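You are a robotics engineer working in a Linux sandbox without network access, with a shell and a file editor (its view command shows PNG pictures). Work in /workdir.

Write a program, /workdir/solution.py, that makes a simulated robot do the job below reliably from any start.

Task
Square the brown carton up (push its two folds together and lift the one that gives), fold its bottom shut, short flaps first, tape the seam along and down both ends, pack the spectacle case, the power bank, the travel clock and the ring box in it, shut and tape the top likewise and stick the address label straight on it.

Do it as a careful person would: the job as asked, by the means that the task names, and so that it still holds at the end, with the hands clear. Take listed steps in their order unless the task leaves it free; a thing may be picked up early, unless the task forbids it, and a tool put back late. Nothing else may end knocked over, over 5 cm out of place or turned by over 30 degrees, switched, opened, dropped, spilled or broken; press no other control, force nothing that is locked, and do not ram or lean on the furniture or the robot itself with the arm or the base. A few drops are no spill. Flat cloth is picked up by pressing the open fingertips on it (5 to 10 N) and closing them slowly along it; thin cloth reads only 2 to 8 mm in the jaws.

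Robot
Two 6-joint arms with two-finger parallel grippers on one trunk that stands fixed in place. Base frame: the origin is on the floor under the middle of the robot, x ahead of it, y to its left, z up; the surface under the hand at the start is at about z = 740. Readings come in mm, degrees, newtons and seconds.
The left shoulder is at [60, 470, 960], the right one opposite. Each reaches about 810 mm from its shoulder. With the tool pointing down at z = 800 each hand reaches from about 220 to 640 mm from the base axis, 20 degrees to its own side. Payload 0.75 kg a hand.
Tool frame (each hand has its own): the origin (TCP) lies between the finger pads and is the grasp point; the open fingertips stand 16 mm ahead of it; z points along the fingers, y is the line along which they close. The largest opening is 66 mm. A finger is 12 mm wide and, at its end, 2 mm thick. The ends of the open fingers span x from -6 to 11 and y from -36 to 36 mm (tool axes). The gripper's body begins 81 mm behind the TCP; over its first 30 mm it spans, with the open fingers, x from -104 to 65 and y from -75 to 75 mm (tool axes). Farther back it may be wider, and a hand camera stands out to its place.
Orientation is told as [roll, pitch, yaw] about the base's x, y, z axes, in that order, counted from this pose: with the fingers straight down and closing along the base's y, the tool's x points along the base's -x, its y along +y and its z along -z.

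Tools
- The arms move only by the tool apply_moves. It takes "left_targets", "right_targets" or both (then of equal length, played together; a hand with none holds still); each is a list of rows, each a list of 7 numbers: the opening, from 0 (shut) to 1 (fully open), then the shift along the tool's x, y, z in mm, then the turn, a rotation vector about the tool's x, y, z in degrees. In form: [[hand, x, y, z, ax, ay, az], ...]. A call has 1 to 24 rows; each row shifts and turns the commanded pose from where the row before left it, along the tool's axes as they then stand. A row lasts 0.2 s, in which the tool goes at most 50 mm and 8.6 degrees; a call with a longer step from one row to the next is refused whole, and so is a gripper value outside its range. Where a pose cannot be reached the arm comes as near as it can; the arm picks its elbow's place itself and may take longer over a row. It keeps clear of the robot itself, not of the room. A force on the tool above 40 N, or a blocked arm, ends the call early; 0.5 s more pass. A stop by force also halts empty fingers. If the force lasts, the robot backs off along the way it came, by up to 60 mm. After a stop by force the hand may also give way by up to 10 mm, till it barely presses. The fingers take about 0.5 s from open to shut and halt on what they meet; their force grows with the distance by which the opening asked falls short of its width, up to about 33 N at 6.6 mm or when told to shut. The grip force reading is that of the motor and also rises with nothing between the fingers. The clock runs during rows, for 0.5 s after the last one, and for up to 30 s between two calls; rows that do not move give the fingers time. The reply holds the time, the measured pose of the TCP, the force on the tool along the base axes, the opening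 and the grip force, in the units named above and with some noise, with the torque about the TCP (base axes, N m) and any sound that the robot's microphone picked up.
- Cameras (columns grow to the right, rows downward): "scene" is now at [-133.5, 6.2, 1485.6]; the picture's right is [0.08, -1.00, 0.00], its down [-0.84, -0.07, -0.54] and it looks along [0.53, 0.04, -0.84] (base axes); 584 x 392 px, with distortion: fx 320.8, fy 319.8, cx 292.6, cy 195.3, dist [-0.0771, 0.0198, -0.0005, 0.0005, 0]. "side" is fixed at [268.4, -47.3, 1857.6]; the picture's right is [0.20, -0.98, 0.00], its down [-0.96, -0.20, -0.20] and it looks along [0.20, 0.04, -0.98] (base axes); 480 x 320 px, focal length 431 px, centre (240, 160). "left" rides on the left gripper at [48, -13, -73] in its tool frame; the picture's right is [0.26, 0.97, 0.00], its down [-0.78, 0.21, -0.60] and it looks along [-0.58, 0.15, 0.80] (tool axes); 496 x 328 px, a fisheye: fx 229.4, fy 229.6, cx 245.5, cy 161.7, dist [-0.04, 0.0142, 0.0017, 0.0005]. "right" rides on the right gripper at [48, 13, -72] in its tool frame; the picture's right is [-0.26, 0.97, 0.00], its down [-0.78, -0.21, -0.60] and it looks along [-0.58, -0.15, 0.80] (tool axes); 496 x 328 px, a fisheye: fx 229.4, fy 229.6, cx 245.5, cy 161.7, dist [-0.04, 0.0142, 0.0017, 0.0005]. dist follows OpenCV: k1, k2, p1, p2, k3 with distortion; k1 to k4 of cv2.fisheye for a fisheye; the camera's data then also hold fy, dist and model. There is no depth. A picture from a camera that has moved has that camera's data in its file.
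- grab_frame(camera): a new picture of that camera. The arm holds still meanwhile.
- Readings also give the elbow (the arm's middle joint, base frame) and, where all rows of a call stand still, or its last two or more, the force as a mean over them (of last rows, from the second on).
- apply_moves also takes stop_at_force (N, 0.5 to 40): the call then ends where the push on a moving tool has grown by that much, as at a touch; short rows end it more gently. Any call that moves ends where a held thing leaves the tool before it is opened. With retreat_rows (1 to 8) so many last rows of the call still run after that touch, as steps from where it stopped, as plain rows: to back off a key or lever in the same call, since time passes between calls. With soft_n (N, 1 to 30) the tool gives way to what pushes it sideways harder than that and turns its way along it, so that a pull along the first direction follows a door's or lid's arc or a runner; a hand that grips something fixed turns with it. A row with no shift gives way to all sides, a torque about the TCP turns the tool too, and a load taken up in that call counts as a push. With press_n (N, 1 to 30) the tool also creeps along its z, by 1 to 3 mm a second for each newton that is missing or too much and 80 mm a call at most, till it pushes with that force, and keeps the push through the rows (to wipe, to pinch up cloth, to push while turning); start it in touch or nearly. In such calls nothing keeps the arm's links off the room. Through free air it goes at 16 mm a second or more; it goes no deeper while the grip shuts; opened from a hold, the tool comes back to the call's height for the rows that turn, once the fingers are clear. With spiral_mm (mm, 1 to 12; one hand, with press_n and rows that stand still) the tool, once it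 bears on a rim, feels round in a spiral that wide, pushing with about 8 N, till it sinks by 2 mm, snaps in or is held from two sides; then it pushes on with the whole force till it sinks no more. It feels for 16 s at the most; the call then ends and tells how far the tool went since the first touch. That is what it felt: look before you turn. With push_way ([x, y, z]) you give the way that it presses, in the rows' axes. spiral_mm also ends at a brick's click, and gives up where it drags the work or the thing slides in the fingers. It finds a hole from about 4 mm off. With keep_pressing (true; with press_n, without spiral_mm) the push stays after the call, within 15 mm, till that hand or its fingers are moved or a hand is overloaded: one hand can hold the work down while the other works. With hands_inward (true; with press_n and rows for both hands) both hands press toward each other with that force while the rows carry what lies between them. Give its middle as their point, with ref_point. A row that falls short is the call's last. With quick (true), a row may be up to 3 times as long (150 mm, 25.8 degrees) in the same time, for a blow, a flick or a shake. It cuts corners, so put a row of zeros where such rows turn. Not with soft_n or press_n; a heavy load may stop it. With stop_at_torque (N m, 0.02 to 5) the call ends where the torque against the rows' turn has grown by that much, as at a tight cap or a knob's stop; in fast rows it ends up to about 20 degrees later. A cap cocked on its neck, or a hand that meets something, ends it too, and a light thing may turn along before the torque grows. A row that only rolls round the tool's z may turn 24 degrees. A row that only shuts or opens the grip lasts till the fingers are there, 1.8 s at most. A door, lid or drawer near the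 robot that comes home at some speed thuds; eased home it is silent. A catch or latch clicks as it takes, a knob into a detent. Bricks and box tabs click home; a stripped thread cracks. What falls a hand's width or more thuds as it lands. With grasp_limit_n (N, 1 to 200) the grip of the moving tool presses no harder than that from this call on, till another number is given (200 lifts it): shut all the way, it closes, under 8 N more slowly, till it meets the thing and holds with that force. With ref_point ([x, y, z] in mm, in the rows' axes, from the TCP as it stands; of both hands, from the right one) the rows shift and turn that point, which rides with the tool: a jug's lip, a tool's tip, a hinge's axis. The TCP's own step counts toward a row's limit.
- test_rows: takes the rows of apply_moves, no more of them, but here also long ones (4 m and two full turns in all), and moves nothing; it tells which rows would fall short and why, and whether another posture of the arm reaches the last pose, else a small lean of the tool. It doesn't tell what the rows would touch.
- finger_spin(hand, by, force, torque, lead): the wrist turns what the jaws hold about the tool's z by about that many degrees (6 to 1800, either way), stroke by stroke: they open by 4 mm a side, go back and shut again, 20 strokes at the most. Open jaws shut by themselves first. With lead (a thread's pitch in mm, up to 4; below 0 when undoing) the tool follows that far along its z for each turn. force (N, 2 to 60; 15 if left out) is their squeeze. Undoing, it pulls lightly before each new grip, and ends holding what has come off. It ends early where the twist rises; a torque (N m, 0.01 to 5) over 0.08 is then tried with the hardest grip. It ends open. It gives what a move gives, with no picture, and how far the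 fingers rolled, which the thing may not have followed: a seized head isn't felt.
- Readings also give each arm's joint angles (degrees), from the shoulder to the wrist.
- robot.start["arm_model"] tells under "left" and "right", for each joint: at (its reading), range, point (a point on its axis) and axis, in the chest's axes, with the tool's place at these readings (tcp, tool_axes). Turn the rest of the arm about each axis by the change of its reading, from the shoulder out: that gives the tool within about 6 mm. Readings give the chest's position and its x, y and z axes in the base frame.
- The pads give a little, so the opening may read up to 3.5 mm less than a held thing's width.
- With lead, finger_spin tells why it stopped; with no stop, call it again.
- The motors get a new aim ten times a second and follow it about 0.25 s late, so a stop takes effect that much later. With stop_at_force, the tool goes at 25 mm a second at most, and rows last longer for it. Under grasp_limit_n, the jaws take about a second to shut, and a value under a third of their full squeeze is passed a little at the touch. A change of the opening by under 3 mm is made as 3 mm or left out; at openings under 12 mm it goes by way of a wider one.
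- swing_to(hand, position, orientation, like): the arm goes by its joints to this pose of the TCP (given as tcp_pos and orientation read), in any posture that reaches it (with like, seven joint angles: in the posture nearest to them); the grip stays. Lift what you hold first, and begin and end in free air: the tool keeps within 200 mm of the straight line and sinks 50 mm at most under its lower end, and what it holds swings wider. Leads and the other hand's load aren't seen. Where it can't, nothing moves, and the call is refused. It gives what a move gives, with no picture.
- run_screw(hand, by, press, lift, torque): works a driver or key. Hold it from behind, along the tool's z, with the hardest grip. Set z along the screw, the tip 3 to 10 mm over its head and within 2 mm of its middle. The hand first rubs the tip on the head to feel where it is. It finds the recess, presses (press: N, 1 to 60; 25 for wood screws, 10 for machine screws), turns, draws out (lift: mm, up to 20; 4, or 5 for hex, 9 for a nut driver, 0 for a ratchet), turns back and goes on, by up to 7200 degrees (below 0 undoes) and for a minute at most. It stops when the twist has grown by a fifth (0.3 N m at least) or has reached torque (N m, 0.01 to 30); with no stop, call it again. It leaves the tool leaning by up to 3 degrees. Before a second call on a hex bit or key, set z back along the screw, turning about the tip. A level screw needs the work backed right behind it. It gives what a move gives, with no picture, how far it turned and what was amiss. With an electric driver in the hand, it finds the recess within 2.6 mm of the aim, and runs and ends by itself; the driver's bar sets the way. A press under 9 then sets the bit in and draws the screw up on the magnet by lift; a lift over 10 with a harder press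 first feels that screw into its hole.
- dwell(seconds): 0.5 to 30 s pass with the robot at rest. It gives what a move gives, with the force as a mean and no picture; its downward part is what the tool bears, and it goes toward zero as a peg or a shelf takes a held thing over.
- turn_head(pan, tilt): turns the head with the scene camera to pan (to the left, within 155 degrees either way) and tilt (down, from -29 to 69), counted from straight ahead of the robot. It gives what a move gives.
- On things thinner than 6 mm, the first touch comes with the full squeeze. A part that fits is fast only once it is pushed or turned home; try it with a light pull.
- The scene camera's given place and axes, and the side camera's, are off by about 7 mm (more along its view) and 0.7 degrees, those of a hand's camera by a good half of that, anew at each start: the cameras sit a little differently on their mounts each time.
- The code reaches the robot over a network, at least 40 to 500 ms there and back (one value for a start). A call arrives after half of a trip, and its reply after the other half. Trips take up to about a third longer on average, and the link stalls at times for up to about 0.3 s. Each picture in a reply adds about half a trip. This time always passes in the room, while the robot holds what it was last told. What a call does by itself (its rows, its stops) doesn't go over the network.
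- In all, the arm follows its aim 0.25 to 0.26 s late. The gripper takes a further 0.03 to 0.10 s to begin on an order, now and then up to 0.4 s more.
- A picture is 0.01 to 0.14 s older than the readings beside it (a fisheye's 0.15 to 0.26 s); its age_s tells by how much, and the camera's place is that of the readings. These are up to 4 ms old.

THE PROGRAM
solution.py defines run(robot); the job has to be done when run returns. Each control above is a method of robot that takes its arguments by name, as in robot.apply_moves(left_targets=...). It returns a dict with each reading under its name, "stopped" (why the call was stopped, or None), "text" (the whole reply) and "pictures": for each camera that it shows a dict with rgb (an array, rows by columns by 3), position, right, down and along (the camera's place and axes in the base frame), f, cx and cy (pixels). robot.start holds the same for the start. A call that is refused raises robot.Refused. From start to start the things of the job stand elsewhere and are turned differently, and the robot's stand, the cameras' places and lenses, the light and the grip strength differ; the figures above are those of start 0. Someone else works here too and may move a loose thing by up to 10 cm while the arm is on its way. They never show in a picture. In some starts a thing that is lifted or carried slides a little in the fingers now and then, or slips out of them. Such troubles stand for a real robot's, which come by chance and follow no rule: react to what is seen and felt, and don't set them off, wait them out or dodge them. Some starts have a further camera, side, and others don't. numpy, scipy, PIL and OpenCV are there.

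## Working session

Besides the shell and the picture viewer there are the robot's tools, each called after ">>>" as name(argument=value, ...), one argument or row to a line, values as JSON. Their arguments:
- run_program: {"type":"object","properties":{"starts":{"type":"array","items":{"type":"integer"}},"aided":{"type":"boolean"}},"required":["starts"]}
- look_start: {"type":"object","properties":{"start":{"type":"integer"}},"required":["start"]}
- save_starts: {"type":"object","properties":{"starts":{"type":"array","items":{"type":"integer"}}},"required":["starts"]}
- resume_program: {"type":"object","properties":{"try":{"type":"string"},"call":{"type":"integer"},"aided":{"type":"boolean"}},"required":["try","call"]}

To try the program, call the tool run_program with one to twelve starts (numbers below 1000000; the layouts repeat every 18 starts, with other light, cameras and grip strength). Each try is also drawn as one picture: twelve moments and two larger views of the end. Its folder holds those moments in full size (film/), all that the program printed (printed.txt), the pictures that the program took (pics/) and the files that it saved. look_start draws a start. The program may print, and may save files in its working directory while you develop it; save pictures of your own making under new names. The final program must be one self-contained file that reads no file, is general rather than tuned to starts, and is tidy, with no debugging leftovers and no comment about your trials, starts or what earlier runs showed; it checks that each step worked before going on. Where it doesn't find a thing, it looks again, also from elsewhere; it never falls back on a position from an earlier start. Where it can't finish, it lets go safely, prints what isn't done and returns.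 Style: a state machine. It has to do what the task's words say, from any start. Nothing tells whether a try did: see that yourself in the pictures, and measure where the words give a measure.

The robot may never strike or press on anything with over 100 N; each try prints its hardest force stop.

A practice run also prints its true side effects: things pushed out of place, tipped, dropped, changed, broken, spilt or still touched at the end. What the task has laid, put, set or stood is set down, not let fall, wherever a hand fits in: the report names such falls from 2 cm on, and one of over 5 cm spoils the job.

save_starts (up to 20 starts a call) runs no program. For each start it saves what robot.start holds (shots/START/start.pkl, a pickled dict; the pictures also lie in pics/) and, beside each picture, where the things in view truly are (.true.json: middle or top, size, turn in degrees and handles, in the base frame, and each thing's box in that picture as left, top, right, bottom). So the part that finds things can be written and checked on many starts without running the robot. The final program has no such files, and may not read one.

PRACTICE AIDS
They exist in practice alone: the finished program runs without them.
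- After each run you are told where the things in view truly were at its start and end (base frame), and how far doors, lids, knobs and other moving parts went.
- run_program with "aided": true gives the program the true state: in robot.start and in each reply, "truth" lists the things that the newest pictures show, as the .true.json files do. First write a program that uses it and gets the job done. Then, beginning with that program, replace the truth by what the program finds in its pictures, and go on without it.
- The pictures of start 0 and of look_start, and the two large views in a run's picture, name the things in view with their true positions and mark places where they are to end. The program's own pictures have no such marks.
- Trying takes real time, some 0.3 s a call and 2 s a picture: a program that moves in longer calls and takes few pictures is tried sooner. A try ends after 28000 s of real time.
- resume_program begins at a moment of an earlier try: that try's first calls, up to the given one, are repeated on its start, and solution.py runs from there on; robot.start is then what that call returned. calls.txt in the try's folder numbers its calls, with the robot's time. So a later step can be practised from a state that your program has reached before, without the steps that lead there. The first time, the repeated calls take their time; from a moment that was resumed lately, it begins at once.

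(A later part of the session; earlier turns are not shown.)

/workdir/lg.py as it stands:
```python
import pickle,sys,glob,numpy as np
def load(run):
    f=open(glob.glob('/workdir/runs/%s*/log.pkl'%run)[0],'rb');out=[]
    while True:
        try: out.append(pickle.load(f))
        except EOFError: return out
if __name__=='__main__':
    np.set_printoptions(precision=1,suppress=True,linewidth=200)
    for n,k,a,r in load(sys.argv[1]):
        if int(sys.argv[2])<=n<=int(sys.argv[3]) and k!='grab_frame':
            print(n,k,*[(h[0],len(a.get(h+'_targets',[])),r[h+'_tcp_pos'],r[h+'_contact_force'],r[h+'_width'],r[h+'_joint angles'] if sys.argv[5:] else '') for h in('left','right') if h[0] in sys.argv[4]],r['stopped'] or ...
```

>>> run_program(
  starts=[54,55,57,58,59,63,65,70],
)

```text
start 54: the program ran to its end; ended at 1736 s after 663 calls; force stops 1, the hardest at 40 N; side effects: none; picture: runs/097_start54/film.png
truly, at the start (base frame, mm): spectacle case middle [312.0, 275.0, 757.0], turned -97.0 degrees; brown carton inside top [432.0, 23.0, 828.0], turned -95.0 degrees; power bank middle [462.0, 357.0, 751.0], turned 173.0 degrees; travel clock middle [353.0, 469.0, 753.0], turned 147.0 degrees; ring box middle [418.0, 224.0, 757.0], turned -161.0 degrees; address label middle [642.0, -410.0, 815.0], turned -60.0 degrees; brown carton back bottom flap middle [369.0, -142.0, 752.0], turned to 0.0 degrees (shut 90.0, open 0.0); brown carton front bottom flap middle [383.0, 27.0, 742.0], turned to 0.0 degrees (shut 90.0, open 0.0); brown carton left bottom flap middle [389.0, 62.0, 749.0], turned to 0.0 degrees (shut 90.0, open 0.0); brown carton back wall middle [462.0, -150.0, 752.0], turned to 178.0 degrees (shut 90.0,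 open 0.0); brown carton left wall middle [479.0, 54.0, 749.0], turned to 2.0 degrees (shut 90.0, open 0.0); brown carton back top flap middle [556.0, -157.0, 752.0], turned to 0.0 degrees (shut 90.0, open 0.0); brown carton front top flap middle [570.0, 12.0, 742.0], turned to 0.0 degrees (shut 90.0, open 0.0); brown carton left top flap middle [569.0, 47.0, 749.0], turned to 0.0 degrees (shut 90.0, open 0.0); red tape gun middle [421.0, -398.0, 769.0], turned 49.0 degrees
truly, at the end (base frame, mm): brown carton middle [310.0, -166.0, 792.0], turned 146.0 degrees; spectacle case middle [350.0, -88.0, 762.0], turned -125.0 degrees; brown carton inside top [359.0, -95.0, 748.0], turned 146.0 degrees; power bank middle [413.0, -128.0, 758.0], turned -35.0 degrees; travel clock middle [298.0, -48.0, 760.0], turned -126.0 degrees; ring box middle [353.0, -88.0, 796.0], turned 146.0 degrees; address label middle [330.0, -132.0, 845.0], turned -123.0 degrees
truly, parts that move: brown carton back bottom flap turns from 90 (shut) to 0 (open) degrees: 0 at the start, -15.8 to 90.4 on the way, 90 at the end; brown carton front bottom flap turns from 90 (shut) to 0 (open) degrees: 0 at the start, -10.9 to 90.4 on the way, 90 at the end; brown carton left bottom flap turns from 90 (shut) to 0 (open) degrees: 0 at the start, -1.1 to 151 on the way, 89.7 at the end; brown carton back wall turns from 90 (shut) to 0 (open) degrees: 178 at the start, 46.8 to 178 on the way, 90.6 at the end; brown carton left wall turns from 90 (shut) to 0 (open) degrees: 2 at the start, 2 to 133.2 on the way, 89.4 at the end; brown carton back top flap turns from 90 (shut) to 0 (open) degrees: 0 at the start, -0.9 to 90.3 on the way, 90 at the end; brown carton front top flap turns from 90 (shut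) to 0 (open) degrees: 0 at the start, 0 to 90.3 on the way, 90 at the end; brown carton left top flap turns from 90 (shut) to 0 (open) degrees: 0 at the start, 0 to 143.7 on the way, 89.7 at the end
167 row 6 (right hand): the force on the tool passed its limit at 40 N (the readings are
FAILED fold_short: an arm was stopped 167
ROOM right -24 [ 11.  50.  23.  42.  97. -33.]
LIMIT right [ 10.6  50.9  22.6  42.9  97.6 -32.5] 1
LIMIT right [ 11.9  50.5  22.6  45.6 100.  -28.1] 1
ROOM right -1 [ 24.  13. 153. -46. -69. 176.]
LIMIT right [  5.7  -7.7  94.4 -46.2 -68.5 175.8] 0
  laid [-0.3  0.4  1.1]
done

start 55: the program ran to its end; ended at 1681 s after 730 calls; force stops 1, the hardest at 40 N; side effects: none; picture: runs/097_start55/film.png
truly, at the start (base frame, mm): spectacle case middle [370.0, 235.0, 757.0], turned -2.0 degrees; brown carton inside top [400.0, 45.0, 828.0], turned -90.0 degrees; power bank middle [486.0, 354.0, 751.0], turned -85.0 degrees; travel clock middle [381.0, 326.0, 753.0], turned 92.0 degrees; ring box middle [322.0, 421.0, 757.0], turned 148.0 degrees; address label middle [605.0, -410.0, 815.0], turned -90.0 degrees; brown carton back bottom flap middle [351.0, -125.0, 752.0], turned to 0.0 degrees (shut 90.0, open 0.0); brown carton front bottom flap middle [351.0, 45.0, 742.0], turned to 0.0 degrees (shut 90.0, open 0.0); brown carton left bottom flap middle [355.0, 80.0, 749.0], turned to 0.0 degrees (shut 90.0, open 0.0); brown carton back wall middle [445.0, -125.0, 752.0], turned to 178.0 degrees (shut 90.0, open 0.0); brown carton left wall middle [445.0, 80.0, 749.0], turned to 2.0 degrees (shut 90.0, open 0.0); brown carton back top flap middle [539.0, -125.0, 752.0], turned to 0.0 degrees (shut 90.0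, open 0.0); brown carton front top flap middle [539.0, 45.0, 742.0], turned to 0.0 degrees (shut 90.0, open 0.0); brown carton left top flap middle [535.0, 80.0, 749.0], turned to 0.0 degrees (shut 90.0, open 0.0); red tape gun middle [411.0, -396.0, 769.0], turned 45.0 degrees
truly, at the end (base frame, mm): brown carton middle [313.0, -168.0, 792.0], turned 143.0 degrees; spectacle case middle [357.0, -93.0, 762.0], turned -127.0 degrees; brown carton inside top [365.0, -98.0, 748.0], turned 143.0 degrees; power bank middle [418.0, -137.0, 758.0], turned 142.0 degrees; travel clock middle [306.0, -54.0, 760.0], turned -129.0 degrees; ring box middle [364.0, -93.0, 796.0], turned 53.0 degrees; address label middle [335.0, -129.0, 845.0], turned -127.0 degrees
truly, parts that move: brown carton back bottom flap turns from 90 (shut) to 0 (open) degrees: 0 at the start, -15.3 to 90.3 on the way, 90 at the end; brown carton front bottom flap turns from 90 (shut) to 0 (open) degrees: 0 at the start, -9.6 to 90.3 on the way, 90 at the end; brown carton left bottom flap turns from 90 (shut) to 0 (open) degrees: 0 at the start, -0.9 to 148 on the way, 89.7 at the end; brown carton back wall turns from 90 (shut) to 0 (open) degrees: 178 at the start, 45.1 to 178 on the way, 90.8 at the end; brown carton left wall turns from 90 (shut) to 0 (open) degrees: 2 at the start, 2 to 134.9 on the way, 89.2 at the end; brown carton back top flap turns from 90 (shut) to 0 (open) degrees: 0 at the start, -0.2 to 90.3 on the way, 90.1 at the end; brown carton front top flap turns from 90 (shut) to 0 (open) degrees: 0 at the start, -1.2 to 90.3 on the way, 90.1 at the end; brown carton left top flap turns from 90 (shut) to 0 (open) degrees: 0 at the start, -1.3 to 143.8 on the way, 89.8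 at the end
155 row 6 (right hand): the force on the tool passed its limit at 40 N (the readings are
FAILED fold_short: an arm was stopped 155
ROOM right -34 [ 11.  50.  23.  41. 100. -33.]
TIGHT 216 right -28 carton -3 [  7  36  39  45  90 -18]
LIMIT right [ 11.2  50.6  22.6  41.5  99.8 -32.8] 3
FAILED tape: the tape gun is not in the hand 243
ROOM right -8 [ 14.  44.  32.  40.  96. -34.]
LIMIT right [ 14.8  47.6  22.6  44.8 103.2 -26. ] 3
359 out of reach
  laid [-0.9  5.1 -0.4]
done

start 57: the program ran to its end; ended at 1453 s after 646 calls; force stops 1, the hardest at 40 N; side effects: none; picture: runs/097_start57/film.png
truly, at the start (base frame, mm): spectacle case middle [449.0, 235.0, 757.0], turned 16.0 degrees; brown carton inside top [455.0, 16.0, 828.0], turned -94.0 degrees; power bank middle [585.0, 333.0, 751.0], turned -65.0 degrees; travel clock middle [317.0, 258.0, 753.0], turned 83.0 degrees; ring box middle [486.0, 355.0, 757.0], turned -104.0 degrees; address label middle [644.0, -387.0, 815.0], turned -86.0 degrees; brown carton back bottom flap middle [395.0, -150.0, 752.0], turned to 0.0 degrees (shut 90.0, open 0.0); brown carton front bottom flap middle [406.0, 19.0, 742.0], turned to 0.0 degrees (shut 90.0, open 0.0); brown carton back wall middle [489.0, -156.0, 752.0], turned to 178.0 degrees (shut 90.0, open 0.0); brown carton left bottom flap middle [412.0, 54.0, 749.0], turned to 0.0 degrees (shut 90.0, open 0.0); brown carton left wall middle [502.0, 48.0, 749.0], turned to 2.0 degrees (shut 90.0, open 0.0); brown carton back top flap middle [582.0, -163.0, 752.0], turned to 0.0 degrees (shut 90.0, open 0.0); brown carton front top flap middle [593.0, 7.0, 742.0], turned to 0.0 degrees (shut 90.0, open 0.0); brown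 carton left top flap middle [592.0, 42.0, 749.0], turned to 0.0 degrees (shut 90.0, open 0.0); red tape gun middle [399.0, -410.0, 769.0], turned 44.0 degrees
truly, at the end (base frame, mm): brown carton middle [315.0, -169.0, 792.0], turned 143.0 degrees; spectacle case middle [358.0, -92.0, 762.0], turned -129.0 degrees; brown carton inside top [367.0, -100.0, 748.0], turned 143.0 degrees; power bank middle [415.0, -138.0, 758.0], turned -39.0 degrees; travel clock middle [307.0, -55.0, 760.0], turned 142.0 degrees; ring box middle [360.0, -96.0, 796.0], turned 143.0 degrees; address label middle [335.0, -133.0, 845.0], turned -128.0 degrees
truly, parts that move: brown carton back bottom flap turns from 90 (shut) to 0 (open) degrees: 0 at the start, -15.6 to 90.3 on the way, 90 at the end; brown carton front bottom flap turns from 90 (shut) to 0 (open) degrees: 0 at the start, -9.5 to 90.3 on the way, 90 at the end; brown carton back wall turns from 90 (shut) to 0 (open) degrees: 178 at the start, 45 to 178 on the way, 90.6 at the end; brown carton left bottom flap turns from 90 (shut) to 0 (open) degrees: 0 at the start, -0.9 to 149.2 on the way, 89.7 at the end; brown carton left wall turns from 90 (shut) to 0 (open) degrees: 2 at the start, 2 to 135 on the way, 89.4 at the end; brown carton back top flap turns from 90 (shut) to 0 (open) degrees: 0 at the start, -0.6 to 90.3 on the way, 90 at the end; brown carton front top flap turns from 90 (shut) to 0 (open) degrees: 0 at the start, 0 to 90.3 on the way, 90.1 at the end; brown carton left top flap turns from 90 (shut) to 0 (open) degrees: 0 at the start, -0.7 to 143.8 on the way, 89.8 at the end
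156 row 6 (right hand): the force on the tool passed its limit at 40 N (the readings are
FAILED fold_short: an arm was stopped 156
ROOM right -27 [ 19.  59.  23.  42. 106. 159.]
ROOM right -9 [ 18.  16. 147. 122.  68.   0.]
LIMIT right [  30.4   36.7  126.4  127.7   67.2 -177.8] 0
306 out of reach
307 out of reach
FAILED flip: an arm was stopped 307
  laid [-1.7  2.1 -0.8]
done

start 58: the program ran to its end; ended at 798 s after 320 calls; force stops 1, the hardest at 40 N; side effects: none; picture: runs/097_start58/film.png
truly, at the start (base frame, mm): brown carton middle [387.0, 34.0, 742.0], turned -78.0 degrees; spectacle case middle [345.0, 267.0, 757.0], turned -2.0 degrees; brown carton inside top [343.0, 24.0, 828.0], turned -78.0 degrees; power bank middle [529.0, 354.0, 751.0], turned -167.0 degrees; travel clock middle [312.0, 360.0, 753.0], turned 125.0 degrees; ring box middle [584.0, 262.0, 757.0], turned 163.0 degrees; address label middle [674.0, -356.0, 815.0], turned -95.0 degrees; brown carton left wall middle [379.0, 68.0, 749.0], turned to 2.0 degrees (shut 90.0, open 0.0); brown carton left top flap middle [467.0, 87.0, 749.0], turned to 0.0 degrees (shut 90.0, open 0.0); brown carton left bottom flap middle [291.0, 49.0, 749.0], turned to 0.0 degrees (shut 90.0, open 0.0); brown carton front bottom flap middle [295.0, 13.0, 742.0], turned to 0.0 degrees (shut 90.0, open 0.0); brown carton front top flap middle [478.0, 54.0, 742.0], turned to 0.0 degrees (shut 90.0, open 0.0); brown carton back bottom flap middle [331.0, -152.0, 752.0], turned to 0.0 degrees (shut 90.0, open 0.0); brown carton back wall middle [423.0, -132.0, 752.0], turned to 178.0 degrees (shut 90.0, open 0.0); brown carton back top flap middle [514.0, -112.0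, 752.0], turned to 0.0 degrees (shut 90.0, open 0.0)
truly, at the end (base frame, mm): brown carton middle [342.0, -180.0, 876.0], turned -19.0 degrees; spectacle case middle [345.0, 267.0, 757.0], turned -2.0 degrees; brown carton inside top [370.0, -98.0, 921.0], turned -19.0 degrees; power bank middle [529.0, 354.0, 751.0], turned -167.0 degrees; travel clock middle [312.0, 360.0, 753.0], turned 125.0 degrees; ring box middle [584.0, 262.0, 757.0], turned 163.0 degrees; address label middle [674.0, -356.0, 815.0], turned -95.0 degrees
truly, parts that move: brown carton left wall turns from 90 (shut) to 0 (open) degrees: 2 at the start, 2 to 134.8 on the way, 87.8 at the end; brown carton left top flap turns from 90 (shut) to 0 (open) degrees: 0 at the start, 0 to 0 on the way, -0 at the end; brown carton left bottom flap turns from 90 (shut) to 0 (open) degrees: 0 at the start, -0.8 to 150.2 on the way, 91 at the end; brown carton front bottom flap turns from 90 (shut) to 0 (open) degrees: 0 at the start, -11.2 to 90.3 on the way, 90.2 at the end; brown carton front top flap turns from 90 (shut) to 0 (open) degrees: 0 at the start, -1.3 to 0.2 on the way, 0.2 at the end; brown carton back bottom flap turns from 90 (shut) to 0 (open) degrees: 0 at the start, -14.8 to 90.3 on the way, 90 at the end; brown carton back wall turns from 90 (shut) to 0 (open) degrees: 178 at the start, 45.2 to 178 on the way, 92.2 at the end; brown carton back top flap turns from 90 (shut) to 0 (open) degrees: 0 at the start, -1.3 to 2 on the way, -0.7 at the end
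153 row 6 (right hand): the force on the tool passed its limit at 40 N (the readings are
FAILED fold_short: an arm was stopped 153
ROOM right -16 [ 10.  52.  23.  49.  91. -37.]
  seat [ 4.  0. -5.] 0.24 [ 1.  6. 11.] 0.26 tilt 46 [40.  7.]
ROOM right -9 [ 18.  58.  23.  42. 106. 158.]
ROOM right -3 [ 18.  14. 151. -56. -69. 178.]
FAILED flip: the right arm did not reach its posture 291
ROOM right -3 [ 18.  14. 151. -56. -69. 178.]
FAILED flip: the right arm did not reach its posture 299
ROOM right -3 [ 18.  14. 151. -56. -69. 178.]
FAILED flip: the right arm did not reach its posture 307
ROOM right -3 [ 18.  14. 151. -56. -69. 178.]
FAILED flip: the right arm did not reach its posture 315
not done: pack the spectacle case, pack the power bank, pack the travel clock, pack the ring box, fold the top shut, tape the top, stick the label on straight

start 59: the program ran to its end; ended at 1561 s after 665 calls; force stops 1, the hardest at 40 N; side effects: none; picture: runs/097_start59/film.png
truly, at the start (base frame, mm): spectacle case middle [405.0, 270.0, 757.0], turned -96.0 degrees; brown carton inside top [420.0, 17.0, 828.0], turned -99.0 degrees; power bank middle [525.0, 428.0, 751.0], turned -51.0 degrees; travel clock middle [404.0, 424.0, 753.0], turned -155.0 degrees; ring box middle [604.0, 244.0, 757.0], turned -149.0 degrees; address label middle [719.0, -375.0, 815.0], turned -99.0 degrees; brown carton back bottom flap middle [344.0, -143.0, 752.0], turned to 0.0 degrees (shut 90.0, open 0.0); brown carton front bottom flap middle [371.0, 25.0, 742.0], turned to 0.0 degrees (shut 90.0, open 0.0); brown carton left bottom flap middle [381.0, 59.0, 749.0], turned to 0.0 degrees (shut 90.0, open 0.0); brown carton back wall middle [436.0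, -158.0, 752.0], turned to 178.0 degrees (shut 90.0, open 0.0); brown carton left wall middle [469.0, 45.0, 749.0], turned to 2.0 degrees (shut 90.0, open 0.0); brown carton back top flap middle [529.0, -173.0, 752.0], turned to 0.0 degrees (shut 90.0, open 0.0); brown carton front top flap middle [556.0, -5.0, 742.0], turned to 0.0 degrees (shut 90.0, open 0.0); brown carton left top flap middle [558.0, 30.0, 749.0], turned to 0.0 degrees (shut 90.0, open 0.0)
truly, at the end (base frame, mm): brown carton middle [315.0, -172.0, 792.0], turned 145.0 degrees; spectacle case middle [356.0, -95.0, 762.0], turned -128.0 degrees; brown carton inside top [365.0, -101.0, 748.0], turned 145.0 degrees; power bank middle [417.0, -137.0, 758.0], turned 142.0 degrees; travel clock middle [304.0, -55.0, 760.0], turned -37.0 degrees; ring box middle [357.0, -96.0, 796.0], turned -126.0 degrees; address label middle [333.0, -136.0, 845.0], turned -125.0 degrees
truly, parts that move: brown carton back bottom flap turns from 90 (shut) to 0 (open) degrees: 0 at the start, -14.7 to 90.3 on the way, 90 at the end; brown carton front bottom flap turns from 90 (shut) to 0 (open) degrees: 0 at the start, -10 to 90.3 on the way, 90 at the end; brown carton left bottom flap turns from 90 (shut) to 0 (open) degrees: 0 at the start, -1.4 to 149.6 on the way, 89.7 at the end; brown carton back wall turns from 90 (shut) to 0 (open) degrees: 178 at the start, 45.1 to 178 on the way, 90.9 at the end; brown carton left wall turns from 90 (shut) to 0 (open) degrees: 2 at the start, 2 to 134.9 on the way, 89.1 at the end; brown carton back top flap turns from 90 (shut) to 0 (open) degrees: 0 at the start, 0 to 90.3 on the way, 90 at the end; brown carton front top flap turns from 90 (shut) to 0 (open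) degrees: 0 at the start, -0.5 to 90.3 on the way, 90.1 at the end; brown carton left top flap turns from 90 (shut) to 0 (open) degrees: 0 at the start, -0.1 to 143.8 on the way, 89.8 at the end
159 row 6 (right hand): the force on the tool passed its limit at 40 N (the readings are
FAILED fold_short: an arm was stopped 159
ROOM right 0 [ 10.  43.  38.  48.  85. -41.]
ROOM right 1 [ 25.  12. 155. -44. -69. 174.]
  laid [-4.5  3.   0. ]
done

start 63: the program ran to its end; ended at 1892 s after 849 calls; force stops 2, the hardest at 40 N; side effects: none; picture: runs/097_start63/film.png
truly, at the start (base frame, mm): spectacle case middle [321.0, 231.0, 757.0], turned 5.0 degrees; brown carton inside top [405.0, 49.0, 828.0], turned -111.0 degrees; power bank middle [402.0, 361.0, 751.0], turned -115.0 degrees; travel clock middle [252.0, 315.0, 753.0], turned 88.0 degrees; ring box middle [290.0, 455.0, 757.0], turned -1.0 degrees; address label middle [566.0, -449.0, 815.0], turned -92.0 degrees; brown carton back bottom flap middle [300.0, -93.0, 752.0], turned to 0.0 degrees (shut 90.0, open 0.0); brown carton back wall middle [387.0, -126.0, 752.0], turned to 178.0 degrees (shut 90.0, open 0.0); brown carton front bottom flap middle [359.0, 66.0, 742.0], turned to 0.0 degrees (shut 90.0, open 0.0); brown carton left bottom flap middle [375.0, 98.0, 749.0], turned to 0.0 degrees (shut 90.0, open 0.0); brown carton left wall middle [459.0, 66.0, 749.0], turned to 2.0 degrees (shut 90.0, open 0.0); brown carton back top flap middle [475.0, -159.0, 752.0], turned to 0.0 degrees (shut 90.0, open 0.0); brown carton front top flap middle [535.0, 0.0, 742.0], turned to 0.0 degrees (shut 90.0, open 0.0); brown carton left top flap middle [544.0, 34.0, 749.0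], turned to 0.0 degrees (shut 90.0, open 0.0)
truly, at the end (base frame, mm): brown carton middle [316.0, -167.0, 792.0], turned 142.0 degrees; spectacle case middle [363.0, -94.0, 762.0], turned -129.0 degrees; brown carton inside top [369.0, -99.0, 748.0], turned 142.0 degrees; power bank middle [426.0, -136.0, 758.0], turned 141.0 degrees; travel clock middle [314.0, -52.0, 760.0], turned 51.0 degrees; ring box middle [369.0, -95.0, 796.0], turned -128.0 degrees; address label middle [337.0, -132.0, 845.0], turned -128.0 degrees
truly, parts that move: brown carton back bottom flap turns from 90 (shut) to 0 (open) degrees: 0 at the start, -14.2 to 90.4 on the way, 90 at the end; brown carton back wall turns from 90 (shut) to 0 (open) degrees: 178 at the start, 45.2 to 178 on the way, 90.6 at the end; brown carton front bottom flap turns from 90 (shut) to 0 (open) degrees: 0 at the start, -10.1 to 90.3 on the way, 90 at the end; brown carton left bottom flap turns from 90 (shut) to 0 (open) degrees: 0 at the start, -1.1 to 150.7 on the way, 89.7 at the end; brown carton left wall turns from 90 (shut) to 0 (open) degrees: 2 at the start, 2 to 134.8 on the way, 89.4 at the end; brown carton back top flap turns from 90 (shut) to 0 (open) degrees: 0 at the start, -1.1 to 90.3 on the way, 90.1 at the end; brown carton front top flap turns from 90 (shut) to 0 (open) degrees: 0 at the start, 0 to 90.3 on the way, 90 at the end; brown carton left top flap turns from 90 (shut) to 0 (open) degrees: 0 at the start, -1 to 143.8 on the way, 89.8 at the end
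153 row 6 (right hand): the force on the tool passed its limit at 40 N (the readings are
FAILED fold_short: an arm was stopped 153
ROOM right -42 [ 11.  51.  23.  41.  99. -34.]
TIGHT 232 right -24 carton 2 [  5  36  39  44  92 -20]
LIMIT right [ 11.2  51.6  22.6  42.   99.9 -34.1] 6
FAILED tape: the roller did not meet the wall 270
ROOM right -42 [ 12.  50.  23.  41. 100. -34.]
TIGHT 312 right -12 carton 3 [ 12  42  26  41 100 -34]
LIMIT right [ 11.6  51.2  22.6  41.4 100.6 -34.1] 4
FAILED tape: the roller did not meet the wall 354
ROOM right -18 [ 11.  50.  23.  42.  98. -33.]
LIMIT right [ 12.2  48.6  22.6  45.1 102.2 -26.9] 2
476 out of reach
FAILED smooth_label: the right arm did not reach its posture 821
  laid [-3.   0.1 -0.6]
done

start 65: the program ran to its end; ended at 1722 s after 733 calls; force stops 1, the hardest at 40 N; side effects: none; picture: runs/097_start65/film.png
truly, at the start (base frame, mm): brown carton middle [444.0, 19.0, 742.0], turned -103.0 degrees; spectacle case middle [384.0, 227.0, 757.0], turned 4.0 degrees; brown carton inside top [401.0, 29.0, 828.0], turned -103.0 degrees; power bank middle [574.0, 305.0, 751.0], turned -85.0 degrees; travel clock middle [377.0, 359.0, 753.0], turned 136.0 degrees; ring box middle [468.0, 337.0, 757.0], turned 85.0 degrees; address label middle [703.0, -361.0, 815.0], turned -117.0 degrees; brown carton back bottom flap middle [315.0, -126.0, 752.0], turned to 0.0 degrees (shut 90.0, open 0.0); brown carton back wall middle [407.0, -147.0, 752.0], turned to 178.0 degrees (shut 90.0, open 0.0); brown carton front bottom flap middle [353.0, 39.0, 742.0], turned to 0.0 degrees (shut 90.0, open 0.0); brown carton left bottom flap middle [364.0, 73.0, 749.0], turned to 0.0 degrees (shut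 90.0, open 0.0); brown carton back top flap middle [498.0, -168.0, 752.0], turned to 0.0 degrees (shut 90.0, open 0.0); brown carton left wall middle [452.0, 53.0, 749.0], turned to 2.0 degrees (shut 90.0, open 0.0); brown carton front top flap middle [536.0, -2.0, 742.0], turned to 0.0 degrees (shut 90.0, open 0.0); brown carton left top flap middle [540.0, 33.0, 749.0], turned to 0.0 degrees (shut 90.0, open 0.0); red tape gun middle [475.0, -410.0, 769.0], turned 47.0 degrees
truly, at the end (base frame, mm): brown carton middle [317.0, -171.0, 792.0], turned 146.0 degrees; spectacle case middle [358.0, -94.0, 762.0], turned -124.0 degrees; brown carton inside top [365.0, -98.0, 748.0], turned 146.0 degrees; power bank middle [422.0, -132.0, 758.0], turned -34.0 degrees; travel clock middle [304.0, -56.0, 760.0], turned -125.0 degrees; ring box middle [361.0, -93.0, 796.0], turned 56.0 degrees; address label middle [335.0, -130.0, 845.0], turned -123.0 degrees
truly, parts that move: brown carton back bottom flap turns from 90 (shut) to 0 (open) degrees: 0 at the start, -15.6 to 90.3 on the way, 90 at the end; brown carton back wall turns from 90 (shut) to 0 (open) degrees: 178 at the start, 45.5 to 178 on the way, 90.8 at the end; brown carton front bottom flap turns from 90 (shut) to 0 (open) degrees: 0 at the start, -10.4 to 90.3 on the way, 90 at the end; brown carton left bottom flap turns from 90 (shut) to 0 (open) degrees: 0 at the start, -0.5 to 150.2 on the way, 89.7 at the end; brown carton back top flap turns from 90 (shut) to 0 (open) degrees: 0 at the start, -0.4 to 90.3 on the way, 90 at the end; brown carton left wall turns from 90 (shut) to 0 (open) degrees: 2 at the start, 2 to 134.5 on the way, 89.2 at the end; brown carton front top flap turns from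 90 (shut) to 0 (open) degrees: 0 at the start, -0.2 to 90.3 on the way, 90 at the end; brown carton left top flap turns from 90 (shut) to 0 (open) degrees: 0 at the start, -0.3 to 143.8 on the way, 89.7 at the end
154 row 4 (right hand): the force on the tool passed its limit at 40 N (the readings are
FAILED fold_short: an arm was stopped 154
ROOM right -36 [ 11.  50.  23.  41.  99. -33.]
TIGHT 217 right -24 carton 5 [  8  44  31  44  94 -22]
LIMIT right [ 11.2  50.8  22.6  41.7  99.6 -33. ] 3
LIMIT right [ 12.3  52.6  22.6  44.5 100.2 -30.2] 2
FAILED tape: the roller did not meet the wall 256
ROOM right -17 [ 10.  49.  23.  40.  99. -32.]
LIMIT right [ 11.2  47.9  22.6  44.8 102.7 -25.9] 2
370 out of reach
371 out of reach
FAILED flip: an arm was stopped 371
383 out of reach
  laid [-2.5  4.6 -0.3]
done

start 70: the program ran to its end; ended at 1481 s after 621 calls; force stops 1, the hardest at 40 N; side effects: none; picture: runs/097_start70/film.png
truly, at the start (base frame, mm): brown carton middle [358.0, 44.0, 742.0], turned -73.0 degrees; spectacle case middle [378.0, 264.0, 757.0], turned -9.0 degrees; brown carton inside top [316.0, 31.0, 828.0], turned -73.0 degrees; power bank middle [550.0, 306.0, 751.0], turned -95.0 degrees; travel clock middle [504.0, 435.0, 753.0], turned 115.0 degrees; ring box middle [411.0, 352.0, 757.0], turned -120.0 degrees; address label middle [659.0, -383.0, 815.0], turned -85.0 degrees; brown carton back wall middle [407.0, -119.0, 752.0], turned to 178.0 degrees (shut 90.0, open 0.0); brown carton back bottom flap middle [317.0, -146.0, 752.0], turned to 0.0 degrees (shut 90.0, open 0.0); brown carton front bottom flap middle [268.0, 17.0, 742.0], turned to 0.0 degrees (shut 90.0, open 0.0); brown carton left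 wall middle [348.0, 78.0, 749.0], turned to 2.0 degrees (shut 90.0, open 0.0); brown carton left bottom flap middle [262.0, 52.0, 749.0], turned to 0.0 degrees (shut 90.0, open 0.0); brown carton back top flap middle [497.0, -92.0, 752.0], turned to 0.0 degrees (shut 90.0, open 0.0); brown carton front top flap middle [448.0, 71.0, 742.0], turned to 0.0 degrees (shut 90.0, open 0.0); brown carton left top flap middle [434.0, 104.0, 749.0], turned to 0.0 degrees (shut 90.0, open 0.0); red tape gun middle [438.0, -425.0, 769.0], turned 58.0 degrees
truly, at the end (base frame, mm): brown carton middle [312.0, -272.0, 876.0], turned -8.0 degrees; spectacle case middle [378.0, 264.0, 757.0], turned -9.0 degrees; brown carton inside top [323.0, -186.0, 921.0], turned -8.0 degrees; power bank middle [550.0, 306.0, 751.0], turned -95.0 degrees; travel clock middle [504.0, 435.0, 753.0], turned 115.0 degrees; ring box middle [411.0, 352.0, 757.0], turned -120.0 degrees; address label middle [659.0, -383.0, 815.0], turned -85.0 degrees; brown carton front bottom flap middle [316.0, -239.0, 954.0], turned to 51.5 degrees (shut 90.0, open 0.0)
truly, parts that move: brown carton back wall turns from 90 (shut) to 0 (open) degrees: 178 at the start, 45 to 178 on the way, 92.3 at the end; brown carton back bottom flap turns from 90 (shut) to 0 (open) degrees: 0 at the start, -15.4 to 90.3 on the way, 53.4 at the end; brown carton front bottom flap turns from 90 (shut) to 0 (open) degrees: 0 at the start, -10.4 to 90.3 on the way, 51.5 at the end; brown carton left wall turns from 90 (shut) to 0 (open) degrees: 2 at the start, 2 to 135 on the way, 87.7 at the end; brown carton left bottom flap turns from 90 (shut) to 0 (open) degrees: 0 at the start, -0.9 to 150.1 on the way, 90.6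 at the end; brown carton back top flap turns from 90 (shut) to 0 (open) degrees: 0 at the start, -6.7 to 3 on the way, 0.6 at the end; brown carton front top flap turns from 90 (shut) to 0 (open) degrees: 0 at the start, -1 to 1.7 on the way, 1.7 at the end; brown carton left top flap turns from 90 (shut) to 0 (open) degrees: 0 at the start, 0 to 1.1 on the way, 0.8 at the end
163 row 3 (right hand): the force on the tool passed its limit at 40 N (the readings are
FAILED fold_short: an arm was stopped 163
ROOM right -22 [  9.  52.  23.  51.  97. -42.]
ROOM left -28 [ 76.  50.  23. -17.  96.  55.]
LIMIT left [ 76.1  50.7  22.6 -16.6  95.7  55.4] 7
LIMIT right [  9.   52.4  22.6  50.3  98.3 -41.9] 3
LIMIT right [ 11.1  52.7  22.6  49.6 102.6 -37.7] 2
FAILED tape: the roller did not get over the edge 275
ROOM right -43 [ 10.  51.  23.  47. 103. -44.]
TIGHT 318 right -34 carton -2 [  5  42  36  49  95 -27]
ROOM left -47 [ 77.  51.  23. -17.  97.  59.]
LIMIT left [ 77.3  51.3  22.6 -17.3  96.3  59.1] 10
LIMIT right [  9.6  52.1  22.6  47.2 103.6 -43.6] 4
FAILED check_tape: the tape does not lie all along the seam and down both ends 390
ROOM right -31 [  8.  52.  23.  51. 100. -46.]
TIGHT 409 right -31 carton 2 [  8  37  28  51 100 -46]
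ROOM left -60 [ 77.  51.  23. -17.  97.  60.]
LIMIT left [ 77.3  51.6  22.6 -17.5  96.2  60. ] 11
LIMIT right [  6.4  51.3  22.6  58.4 101.  -39.7] 3
447 row 5 (right hand): the arm was blocked; the commanded pose is now the measured one
448 row 12 (right hand): the arm was blocked (upper arm on something outside); the comma
FAILED tape: an arm was stopped 448
ROOM right -28 [  8.  52.  23.  51. 102. -46.]
TIGHT 485 right -29 carton 3 [  8  37  28  51 102 -46]
ROOM left -67 [ 79.  51.  23. -18.  97.  63.]
LIMIT left [ 78.8  51.7  22.6 -18.   96.9  62.8] 10
522 row 2 (right hand): the arm was blocked (upper arm on something outside); the comman
523 row 8 (right hand): the arm was blocked (upper arm on something outside); the comman
FAILED tape: an arm was stopped 523
ROOM right -27 [  7.  52.  23.  52. 103. -47.]
TIGHT 562 right -29 carton 3 [  8  37  28  52 103 -47]
ROOM left -78 [ 79.  52.  23. -18.  97.  64.]
LIMIT left [ 79.2  52.   22.6 -18.2  97.2  64.5] 10
LIMIT right [  7.5  52.9  22.6  52.4 102.9 -46.8] 1
LIMIT right [  8.4  51.1  22.6  54.5 106.3 -41. ] 2
600 row 2 (right hand): the arm was blocked (upper arm on something outside); the comman
601 row 8 (right hand): the arm was blocked (upper arm on something outside); the comman
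FAILED tape: an arm was stopped 601
TIGHT 603 right -12 carton 3 [-18   5 124  59  53  61]
  seat [ 1. -5.  1.] 0.14 [ 3. -7.  8.] 0.16 tilt 49 [48. -4.]
not done: tape the bottom, pack the spectacle case, pack the power bank, pack the travel clock, pack the ring box, fold the top shut, tape the top, stick the label on straight
```

```bash
cd /workdir; grep -n "==" runs/097_start59/notes.txt | sed -n 6,10p | tr '\n' ' '; python3 lg.py 097_start59 153 160 lr j| cut -c1-260; for s in 54 55 57 58 59 63 65 70; do awk '/see/{l=$2" "$3" "$4} /== fold_short/{printf "%s; ", l} /== take_gun/{printf "(%s) ", l} /seat.*tilt (4|5|6)/{printf "t%s ",$(NF-2)}' runs/097_start$s/notes.txt | cut -c1-150; echo; done
```

```text
26:== stand 136 27:== bench 136 32:== bench 150 33:== fold_short 150 39:== fold_long 187 154 apply_moves ('l', 7, [215.5, -25.7, 990.4], [2.1, -3.1, 0.2], 0.0, [65.0, 15.5, 0.0, 89.4, 26.5, 50.4, -72.2]) ('r', 7, [515.8, -153.6, 990.6], [4.4, 1.8, 0.5], 0.0, [25.6, 24.6, 0.0, 75.7, 30.8, 59.5, -37.8]) 
155 apply_moves ('l', 3, [215.2, -25.6, 988.8], [-0.2, -1.5, -0.6], 0.0, [65.0, 15.8, 0.0, 89.2, 26.5, 50.8, -72.3]) ('r', 0, [515.7, -153.7, 990.6], [4.3, 1.9, 0.1], 0.0, [25.6, 24.6, 0.0, 75.7, 30.8, 59.5, -37.8]) 
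156 apply_moves ('l', 5, [236.8, -42.5, 990.2], [-8.0, 12.7, -3.4], 0.0, [63.3, 20.4, 0.0, 82.0, 26.5, 53.9, -72.9]) ('r', 5, [494.7, -138.9, 987.9], [17.0, 6.6, -0.3], 0.0, [28.5, 22.6, 0.0, 79.2, 29.7, 57.2, -35.3]) 
157 apply_moves ('l', 6, [262.2, -67.7, 983.5], [-12.7, 15.8, 4.4], 0.0, [61.7, 27.3, 0.0, 72.4, 27.3, 56.7, -73.9]) ('r', 6, [469.5, -120.5, 981.2], [19.1, 2.3, 5.1], 0.0, [32.4, 19.7, 0.0, 85.4, 29.3, 51.0, -33.0]) 
158 apply_moves ('l', 6, [267.4, -81.3, 966.7], [-9.9, 6.5, 24.2], 0.0, [61.7, 30.0, 0.0, 72.1, 29.8, 52.9, -76.7]) ('r', 6, [471.5, -116.0, 964.5], [14.9, -5.2, 26.2], 0.0, [33.0, 19.7, 0.0, 89.7, 31.8, 43.7, -35.7]) 
159 apply_moves ('l', 6, [256.6, -80.0, 958.2], [4.4, -12.1, 5.5], 0.0, [61.1, 31.7, 0.0, 71.1, 34.0, 56.9, -81.1]) ('r', 6, [490.4, -123.1, 944.7], [0.2, -1.9, 0.2], 0.0, [34.2, 20.5, 0.0, 92.7, 24.3, 33.3, -30.1]) stopped in row 6 (right hand): the force on 
160 apply_moves ('l', 7, [272.0, -92.7, 1003.7], [-0.5, -2.1, -2.3], 0.0, [60.6, 30.3, 0.0, 66.3, 33.4, 56.5, -81.5]) ('r', 7, [503.9, -111.6, 992.4], [2.2, 0.5, -2.0], 0.0, [34.3, 18.7, 0.0, 88.4, 24.5, 33.7, -30.4]) 
364 -89 143; (366 -97 151) t55 t56 t55 357 -95 143; (352 -97 144) t57 t58 t57 

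362 -89 144; (364 -96 152) t57 t59 t55 (364 -96 152) t57 t58 t57 364 -95 142; (361 -101 144) t57 t58 t56 

364 -86 142; (359 -92 151) t47 t47 t51 365 -91 143; (361 -95 143) t47 t47 t56 

364 -93 145; (370 -99 155) t45 t40 

362 -88 143; (365 -100 153) t46 t46 t53 363 -93 143; (358 -101 144) t45 t46 t48 

363 -90 144; (369 -104 153) t57 t58 t56 (368 -103 153) t58 t59 t58 (365 -100 153) t56 t57 t56 362 -93 144; (360 -100 143) t57 t57 t58 

362 -92 146; (366 -100 152) t57 t58 t56 (367 -99 152) t58 t58 t58 361 -97 144; (358 -103 145) t57 t57 t58 

363 -91 145; (343 -143 163) t45 t51 t54 (345 -143 163) t51 t51 t56 t45 (335 -166 169) t46 t41 (327 -176 168) t44 t46 
```

```bash
cd /workdir; cat > tl2.py <<'E'
import sys,re
# one line per taping: leans and pried values on first wall | climb | far wall
for run in sys.argv[1:]:
    out=[];cur=None
    for l in open('runs/%s/notes.txt'%run):
        if l.startswith('#'):
            m=re.match(r'#(\d+) \[ *(\S+) +(\S+) +(\S+)\] \[ *(\S+) +(\S+)\] (\S+)(.*)',l);n,x,z,le,rx,rz,p=map(float,m.groups()[:7]);s=''.join(w[0] for w in m.group(8).split())
            if x==-148: cur=[run[-2:]+' L%d'%le];out.append(cur)
            elif le<-26 and z<30 and x>-137: cur.append('%.1f%s'%(p,s))
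            elif le==5: cur.append('c%d%s'%(rx,s))
            elif 5<le<26 and x<125: cur.append('t%d%s'%(rz,s))
            elif le>26 and x<140: cur.append(('%d:'%le if len(cur[-1])and cur[-1][0]=='t' else '')+'%.1f%s'%(p,s))
            elif s: cur.append(s)
    for c in out: print(*c)
E
python3 tl2.py 097_start{54,55,57,58,59,63,65}; grep -h "off wall" runs/097_start{63,70}/notes.txt | head -8 | tr '\n' ' '; python3 lg.py 097_start63 812 822 r j | cut -c1-200;  python3 lg.py 097_start57 303 307 r j | cut -c1-200
```

```text
54 L-31 0.0 1.1 1.1 1.1r 1.1r 1.8r c-113 c-114r t15rr t8rrrr t12 62:0.0 0.0 1.1r 1.1r 1.1r 1.1r 1.1 1.1s
54 L-40 0.2r 1.1r 1.1rsr 1.1r 1.1r c-113 c-117r t15rrr t5rrr t9 62:0.0 0.0 1.1r 1.1r 1.1 1.1r 1.1sr 1.1s
55 L-31 0.5 1.2 1.2r 1.2 1.2r 1.3 c-114 c-120 t2r
55 L-31 0.0 1.0 1.0 1.2r 1.2r 1.2r c-115 c-117r t15rr t15rrrr t15 62:0.0 0.1 1.2r 1.2r 1.2r 1.2r 1.2 1.2 1.2s
55 L-40 0.1r 1.2r 1.2r 1.2sr 1.2r 1.2r c-112 c-113r t15rrr t7rrr t10 62:0.0 0.0 0.8r 1.2 1.2 1.2r 1.2srsr 1.2sr 1.2s
57 L-34 0.0 1.3 1.7r 1.9r 1.9r c-113 c-115r t17rrr t9rrr t12 62:0.0 0.0 0.9r 1.0 1.2 1.2r 1.2 1.2s
57 L-40 0.0r r 1.4r 1.9rsr 1.9r 1.9r c-115 c-116r t17rrr t9rrr t11 62:0.0 0.0 1.3r 2.1 2.1 2.1 2.1r 2.1srs
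58 L-31 0.0 0.8 1.1 1.4r 1.4r 1.4r c-112 c-114 t12rrr t12rrrr t14 62:0.0 0.3r 0.5r 0.8 1.1 1.1 1.1 1.1 1.1s
59 L-31 0.0 0.0 0.4 0.8 0.8r 0.8r c-114 c-116r t15rr t14rrrr t14 62:0.0r 0.0 0.4r 0.8 1.2 1.2r 1.2 1.2 1.2s
59 L-40 0.0r 0.4 0.8r 1.2rsr 1.2r 1.2r c-111 c-112r t15rrr t7rrr t12 62:0.0 0.0 0.4r 0.8 0.8 0.8r 0.8sr 0.8 0.8s
63 L-31 0.8 1.7 2.0 2.3 4.0 c-114 c-116r t19rr t19rrrr t18 62:0.5 0.5 0.5r
63 L-31 0.8 1.4 1.4 2.8r 3.1r 3.4 c-113 c-114r t16rr t16rrrr t16 62:0.5 0.5 0.5r 1.1r
63 L-31 0.2 1.1 1.1 1.4r 1.4r 1.7r c-111 c-113r t16rr t9rrrr t12 62:0.0 0.0 0.8r 1.1 1.1 1.1r 1.1 1.1 1.1s
63 L-40 0.2r 1.1r 1.1r 1.4sr 1.4r 1.4r c-113 c-114r t15rrr t6rrr t10 62:0.0 0.0 1.1r 1.1 1.1 1.1r 1.1sr 1.1 1.4s
65 L-31 0.5 1.1 1.1 1.4r 2.5 3.1 c-111 c-114r t18rr t18rrrr t18 62:0.5 0.5 0.7r 0.8r
65 L-31 0.0 1.1 1.1 1.1r 1.1r 1.1r c-112 c-113r t16rr t16rrrr t11 62:0.0 0.0 1.1r 1.1 1.1 1.1r 1.1 1.1 1.1s
65 L-40 0.1r 1.1r 1.1rsr 1.1r 1.1r c-114 c-116r t16rrr t7rrr t11 62:0.0 0.0 1.1r 1.1 1.1 1.1r 1.1sr 1.1 1.1s
  gun off wall 26.0 [ 330. -527.   54.]   gun off wall 0.0 [ 327. -499.   52.]   gun off wall 0.0 [ 329. -500.   53.]   gun off wall 0.0 [ 327. -502.   52.]   gun off wall 17.0 [ 403. -516.   57.]   gun off wall 0.0 [ 405. -493.   57.]   gun off wall 0.0 [ 403. -495.   57.]   gun off wall 4.0 [ 403. -502.   57.] 812 apply_moves ('r', 24, [341.8, -128.2, 984.6], [-3.6, -13.6, -1.0], 0.3, [72.2, 26.2, 0.0, 86.7, 124.7, -92.1, -147.0]) 
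813 apply_moves ('r', 4, [314.2, -117.9, 978.9], [-1.7, -6.4, -4.0], 0.3, [74.9, 26.8, 0.0, 84.7, 129.6, -94.6, -149.4]) 
814 apply_moves ('r', 7, [313.8, -115.1, 944.7], [2.1, 3.1, -1.1], 0.3, [75.0, 29.8, 0.0, 86.6, 129.8, -91.3, -145.4]) 
815 apply_moves ('r', 24, [291.4, -99.5, 881.7], [-2.6, -13.5, 1.8], 0.3, [78.2, 37.7, 0.0, 86.3, 131.1, -88.6, -138.0]) 
816 apply_moves ('r', 5, [290.3, -98.7, 873.9], [0.1, -5.0, -0.8], 0.3, [78.3, 38.7, 0.0, 86.2, 131.2, -88.1, -137.2]) 
817 apply_moves ('r', 4, [290.2, -98.6, 874.1], [0.0, -4.7, -0.3], 8.4, [78.3, 38.7, 0.0, 86.2, 131.2, -88.2, -137.2]) 
818 apply_moves ('r', 14, [262.1, -77.3, 875.1], [-0.2, 2.7, -1.4], 8.4, [82.0, 41.1, 0.0, 81.1, 133.2, -92.1, -137.0]) 
819 apply_moves ('r', 5, [262.0, -78.5, 944.2], [0.0, 1.7, -0.9], 8.4, [82.0, 34.5, 0.0, 78.5, 132.7, -98.4, -143.7]) 
820 apply_moves ('r', 23, [374.1, -587.7, 1161.6], [8.3, 1.7, 5.8], 66.1, [5.1, -7.8, 0.0, 91.5, 132.8, -98.3, -144.0]) 
821 swing_to ('r', 0, [441.8, -596.3, 1232.7], [-0.5, 1.8, 0.8], 66.1, [-2.7, -25.8, 0.0, 113.7, 110.4, -35.4, -47.6]) stopped (right hand): the force on the tool passed its limit at 40 N (the reading
822 apply_moves ('r', 0, [441.8, -596.2, 1232.8], [-1.2, 1.4, 0.3], 66.1, [-2.7, -25.8, 0.0, 113.6, 110.4, -35.4, -47.5]) 
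303 apply_moves ('r', 10, [349.4, -135.8, 940.1], [-10.8, -12.5, 4.4], 65.7, [28.5, 22.0, 0.0, 134.2, 126.2, 75.1, -85.6]) 
304 apply_moves ('r', 10, [359.0, -123.7, 929.3], [-4.4, -13.1, -6.8], 65.8, [27.5, 23.1, 0.0, 127.1, 114.9, 69.1, -121.7]) 
305 apply_moves ('r', 7, [359.6, -114.8, 872.4], [-6.8, -17.7, 5.4], 65.8, [29.9, 30.8, 0.0, 126.4, 120.1, 66.2, -158.5]) 
306 apply_moves ('r', 5, [357.5, -114.6, 841.1], [-7.6, -17.2, 7.9], 65.7, [30.9, 36.0, 0.0, 126.4, 124.5, 67.7, -174.9]) 
307 apply_moves ('r', 15, [359.8, -112.1, 836.9], [-12.1, -31.2, 10.0], 65.7, [31.0, 37.1, 0.0, 125.5, 124.6, 67.9, -175.1]) 
```

```bash
cd /workdir; cat src/label.py; python3 - <<'E'
from lg import *
for run,ns in(('097_start57',(306,307)),('097_start55',(359,)),('097_start63',(476,821)),('097_start58',(291,))):
  for n,k,a,r in load(run):
    if n in ns: print(run,n,k,[l[:230] for l in r['text'].split('\n') if 'reach' in l or 'posture' in l or 'swing' in l][:2],np.round(a.get('like',[])))
E
```

```text
LABEL = [(np.eye(4), vec(57, 38, 0.3))]
FEEDER_HEIGHT = TABLE + 75
AT_FEEDER = (np.abs(PLAN - (630, -430)) < (210, 175)).all(2)


def label_view(body, picture):
    red, yellow, light = against_card(body, picture)
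    return picture, ramp(light, 0.0, 0.3) * ramp(-red - yellow, 0.1, 0.3)


def label_lying(x, y, yaw, z=FEEDER_HEIGHT):
    return pose((x, y, z), rot(Z, yaw))


def see_label(body, picture, guess=None, z=FEEDER_HEIGHT):
    """Where the label lies at this height, as x, y and the way from its free end, or None."""
    view = label_view(body, picture)
    if guess is None:
        guess = locate(view, LABEL, z, range(-90, 90, 6), AT_FEEDER)[:3]
    reaches = (4, 3, 3) if picture.camera == "scene" else (24, 12, 6, 3)
    fit = Fit(lambda x: (placed(label_lying(*x, z), LABEL), None), [view], guess, (10, 10, 5), reaches)
    note('  label', picture.camera, fit.x.round(1), '%.2f/%d' % (fit.share, fit.agreed))
    return fit.x if fit.share > 0.45 and fit.agreed > 15 else None


class Labelling:
    """The right hand peels the label off its feeder by the free end, rolls it on to the top and presses it down."""

    SPOT, LENGTH = pose((0, 44, 2.5), rot(Z, 180)), 99.0

    def __init__(self, body, carton):
        self.body, self.arm, self.spot = body, body.right, carton.rim @ self.SPOT

    def on(self, frame, dip=35, along=-43.0, back=0.0):
        """The hand with its fingertips at a place of the label, closing on its two faces."""
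        return frame @ hand((along, 0, 0), slope(0, dip), slope(0, dip + 90), (1, 0, 16 + back))

    def arc(self, angle, up=0.0):
        """The hand when the label's far end is on the carton and the label rises from there at this angle."""
        sn, cs = sincos(angle)
        return self.on(self.spot @ pose((self.LENGTH * (1 - cs), 0, self.LENGTH * sn + up)))

    def peel(self):
        body, arm = self.body, self.arm
        place = body.seek("label", "right", lambda picture: see_label(body, picture))
        arm.carry()
        body.travel(grip={"right": 1}, right=self.on(label_lying(*place), 55, -25, 100))
        seen = see_label(body, body.look("right"), place)
        if seen is None or np.linalg.norm(seen - place) > 25:
            raise Failed("the label was moved")
        grip = self.on(label_lying(*seen))
        body.travel(grip={"right": 0.4}, rate=35, settle=1.5, right=[self.on(label_lying(*seen), back=35), grip])
        body.move(right=grip, speed=20, settle=1.2)
        body.jaws("right", 0, 5)
        body.joints({"right": arm.kin.lifted(arm.q_goal, 73, 10)}, rate=8)
        if see_label(body, body.look("right"), seen) is not None:
            raise Failed("the label stayed on its feeder")
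        arm.carry(held=[apply(inv(self.on(np.eye(4), 0)), LABEL[0][1] * CORNERS)])

    def hover(self):
        self.body.travel(rate=35, right=[self.arc(46, 50), self.arc(10)])

    def lay(self):
        body = self.body
        body.move(right=self.arc(46, 15), speed=40, settle=1.5)
        body.move(right=[self.arc(angle) for angle in (46, 36, 24, 16, 9)], speed=15)
        self.arm.carry()
        body.jaws("right", 0.12, 4)
        body.move(right=shifted(self.arc(9), self.spot[:3, :3] @ (-35, 0, 2)), speed=15)
        body.move(right=shifted(self.arm.goal, 70 * Z))

    def smooth(self):
        """Presses the label down from its far end to the near one and tells by how much it is askew."""
        body, spot = self.body, self.spot
        planned = vec(*spot[:2, 3], math.degrees(math.atan2(spot[1, 0], spot[0, 0])))
        seen = see_label(body, body.peer("right", apply(spot, (-60, 0, 190)), spot[:3, 3]), planned, spot[2, 3])
        if seen is None:
            raise Failed("the label is not on the carton")
        print('  laid', (seen - planned).round(1))
        tips = [self.on(label_lying(*seen, spot[2, 3]), 75, along) for along in (46, 23, 0, -23, -46)]
        body.travel(grip={"right": 0}, right=[shifted(tips[0], 40 * Z)] + tips)
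        body.move(right=shifted(tips[0], 12 * Z), speed=50, settle=2)
        for tip in tips:
            body.move(right=[shifted(tip, by * Z) for by in (8, -7)], speed=12, rest=3); note('  press', self.arm.lag()[2].round(), self.arm.force[2].round())
            body.move(right=shifted(tip, 10 * Z), speed=30, rest=0)
        body.move(right=shifted(tips[-1], 70 * Z))
        return abs(seen[2] - planned[2])
097_start57 306 apply_moves ['right hand out of reach, approached as far as the arm can: row 5 (row 5: joint 6 at its end (1 is at the shoulder); short by 7.0 mm and 3.0 degrees)'] []
097_start57 307 apply_moves ['right hand out of reach, approached as far as the arm can: row 4 (row 4: joint 6 at its end (1 is at the shoulder); short by 3.0 mm and 1.0 degrees)'] []
097_start55 359 apply_moves ["right hand out of reach, approached as far as the arm can: row 1 (row 1: the arm would meet the robot's body; short by 9.0 mm and 1.0 degrees)"] []
097_start63 476 apply_moves ["right hand out of reach, approached as far as the arm can: row 2 (row 2: the arm would meet the robot's body; short by 4.0 mm and 1.0 degrees)"] []
097_start63 821 swing_to [] [ 5. -9.  0. 91. 10. 71. 73.]
097_start58 291 swing_to [] [  4.  -9.   0.  92. -54. -67. 179.]
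```

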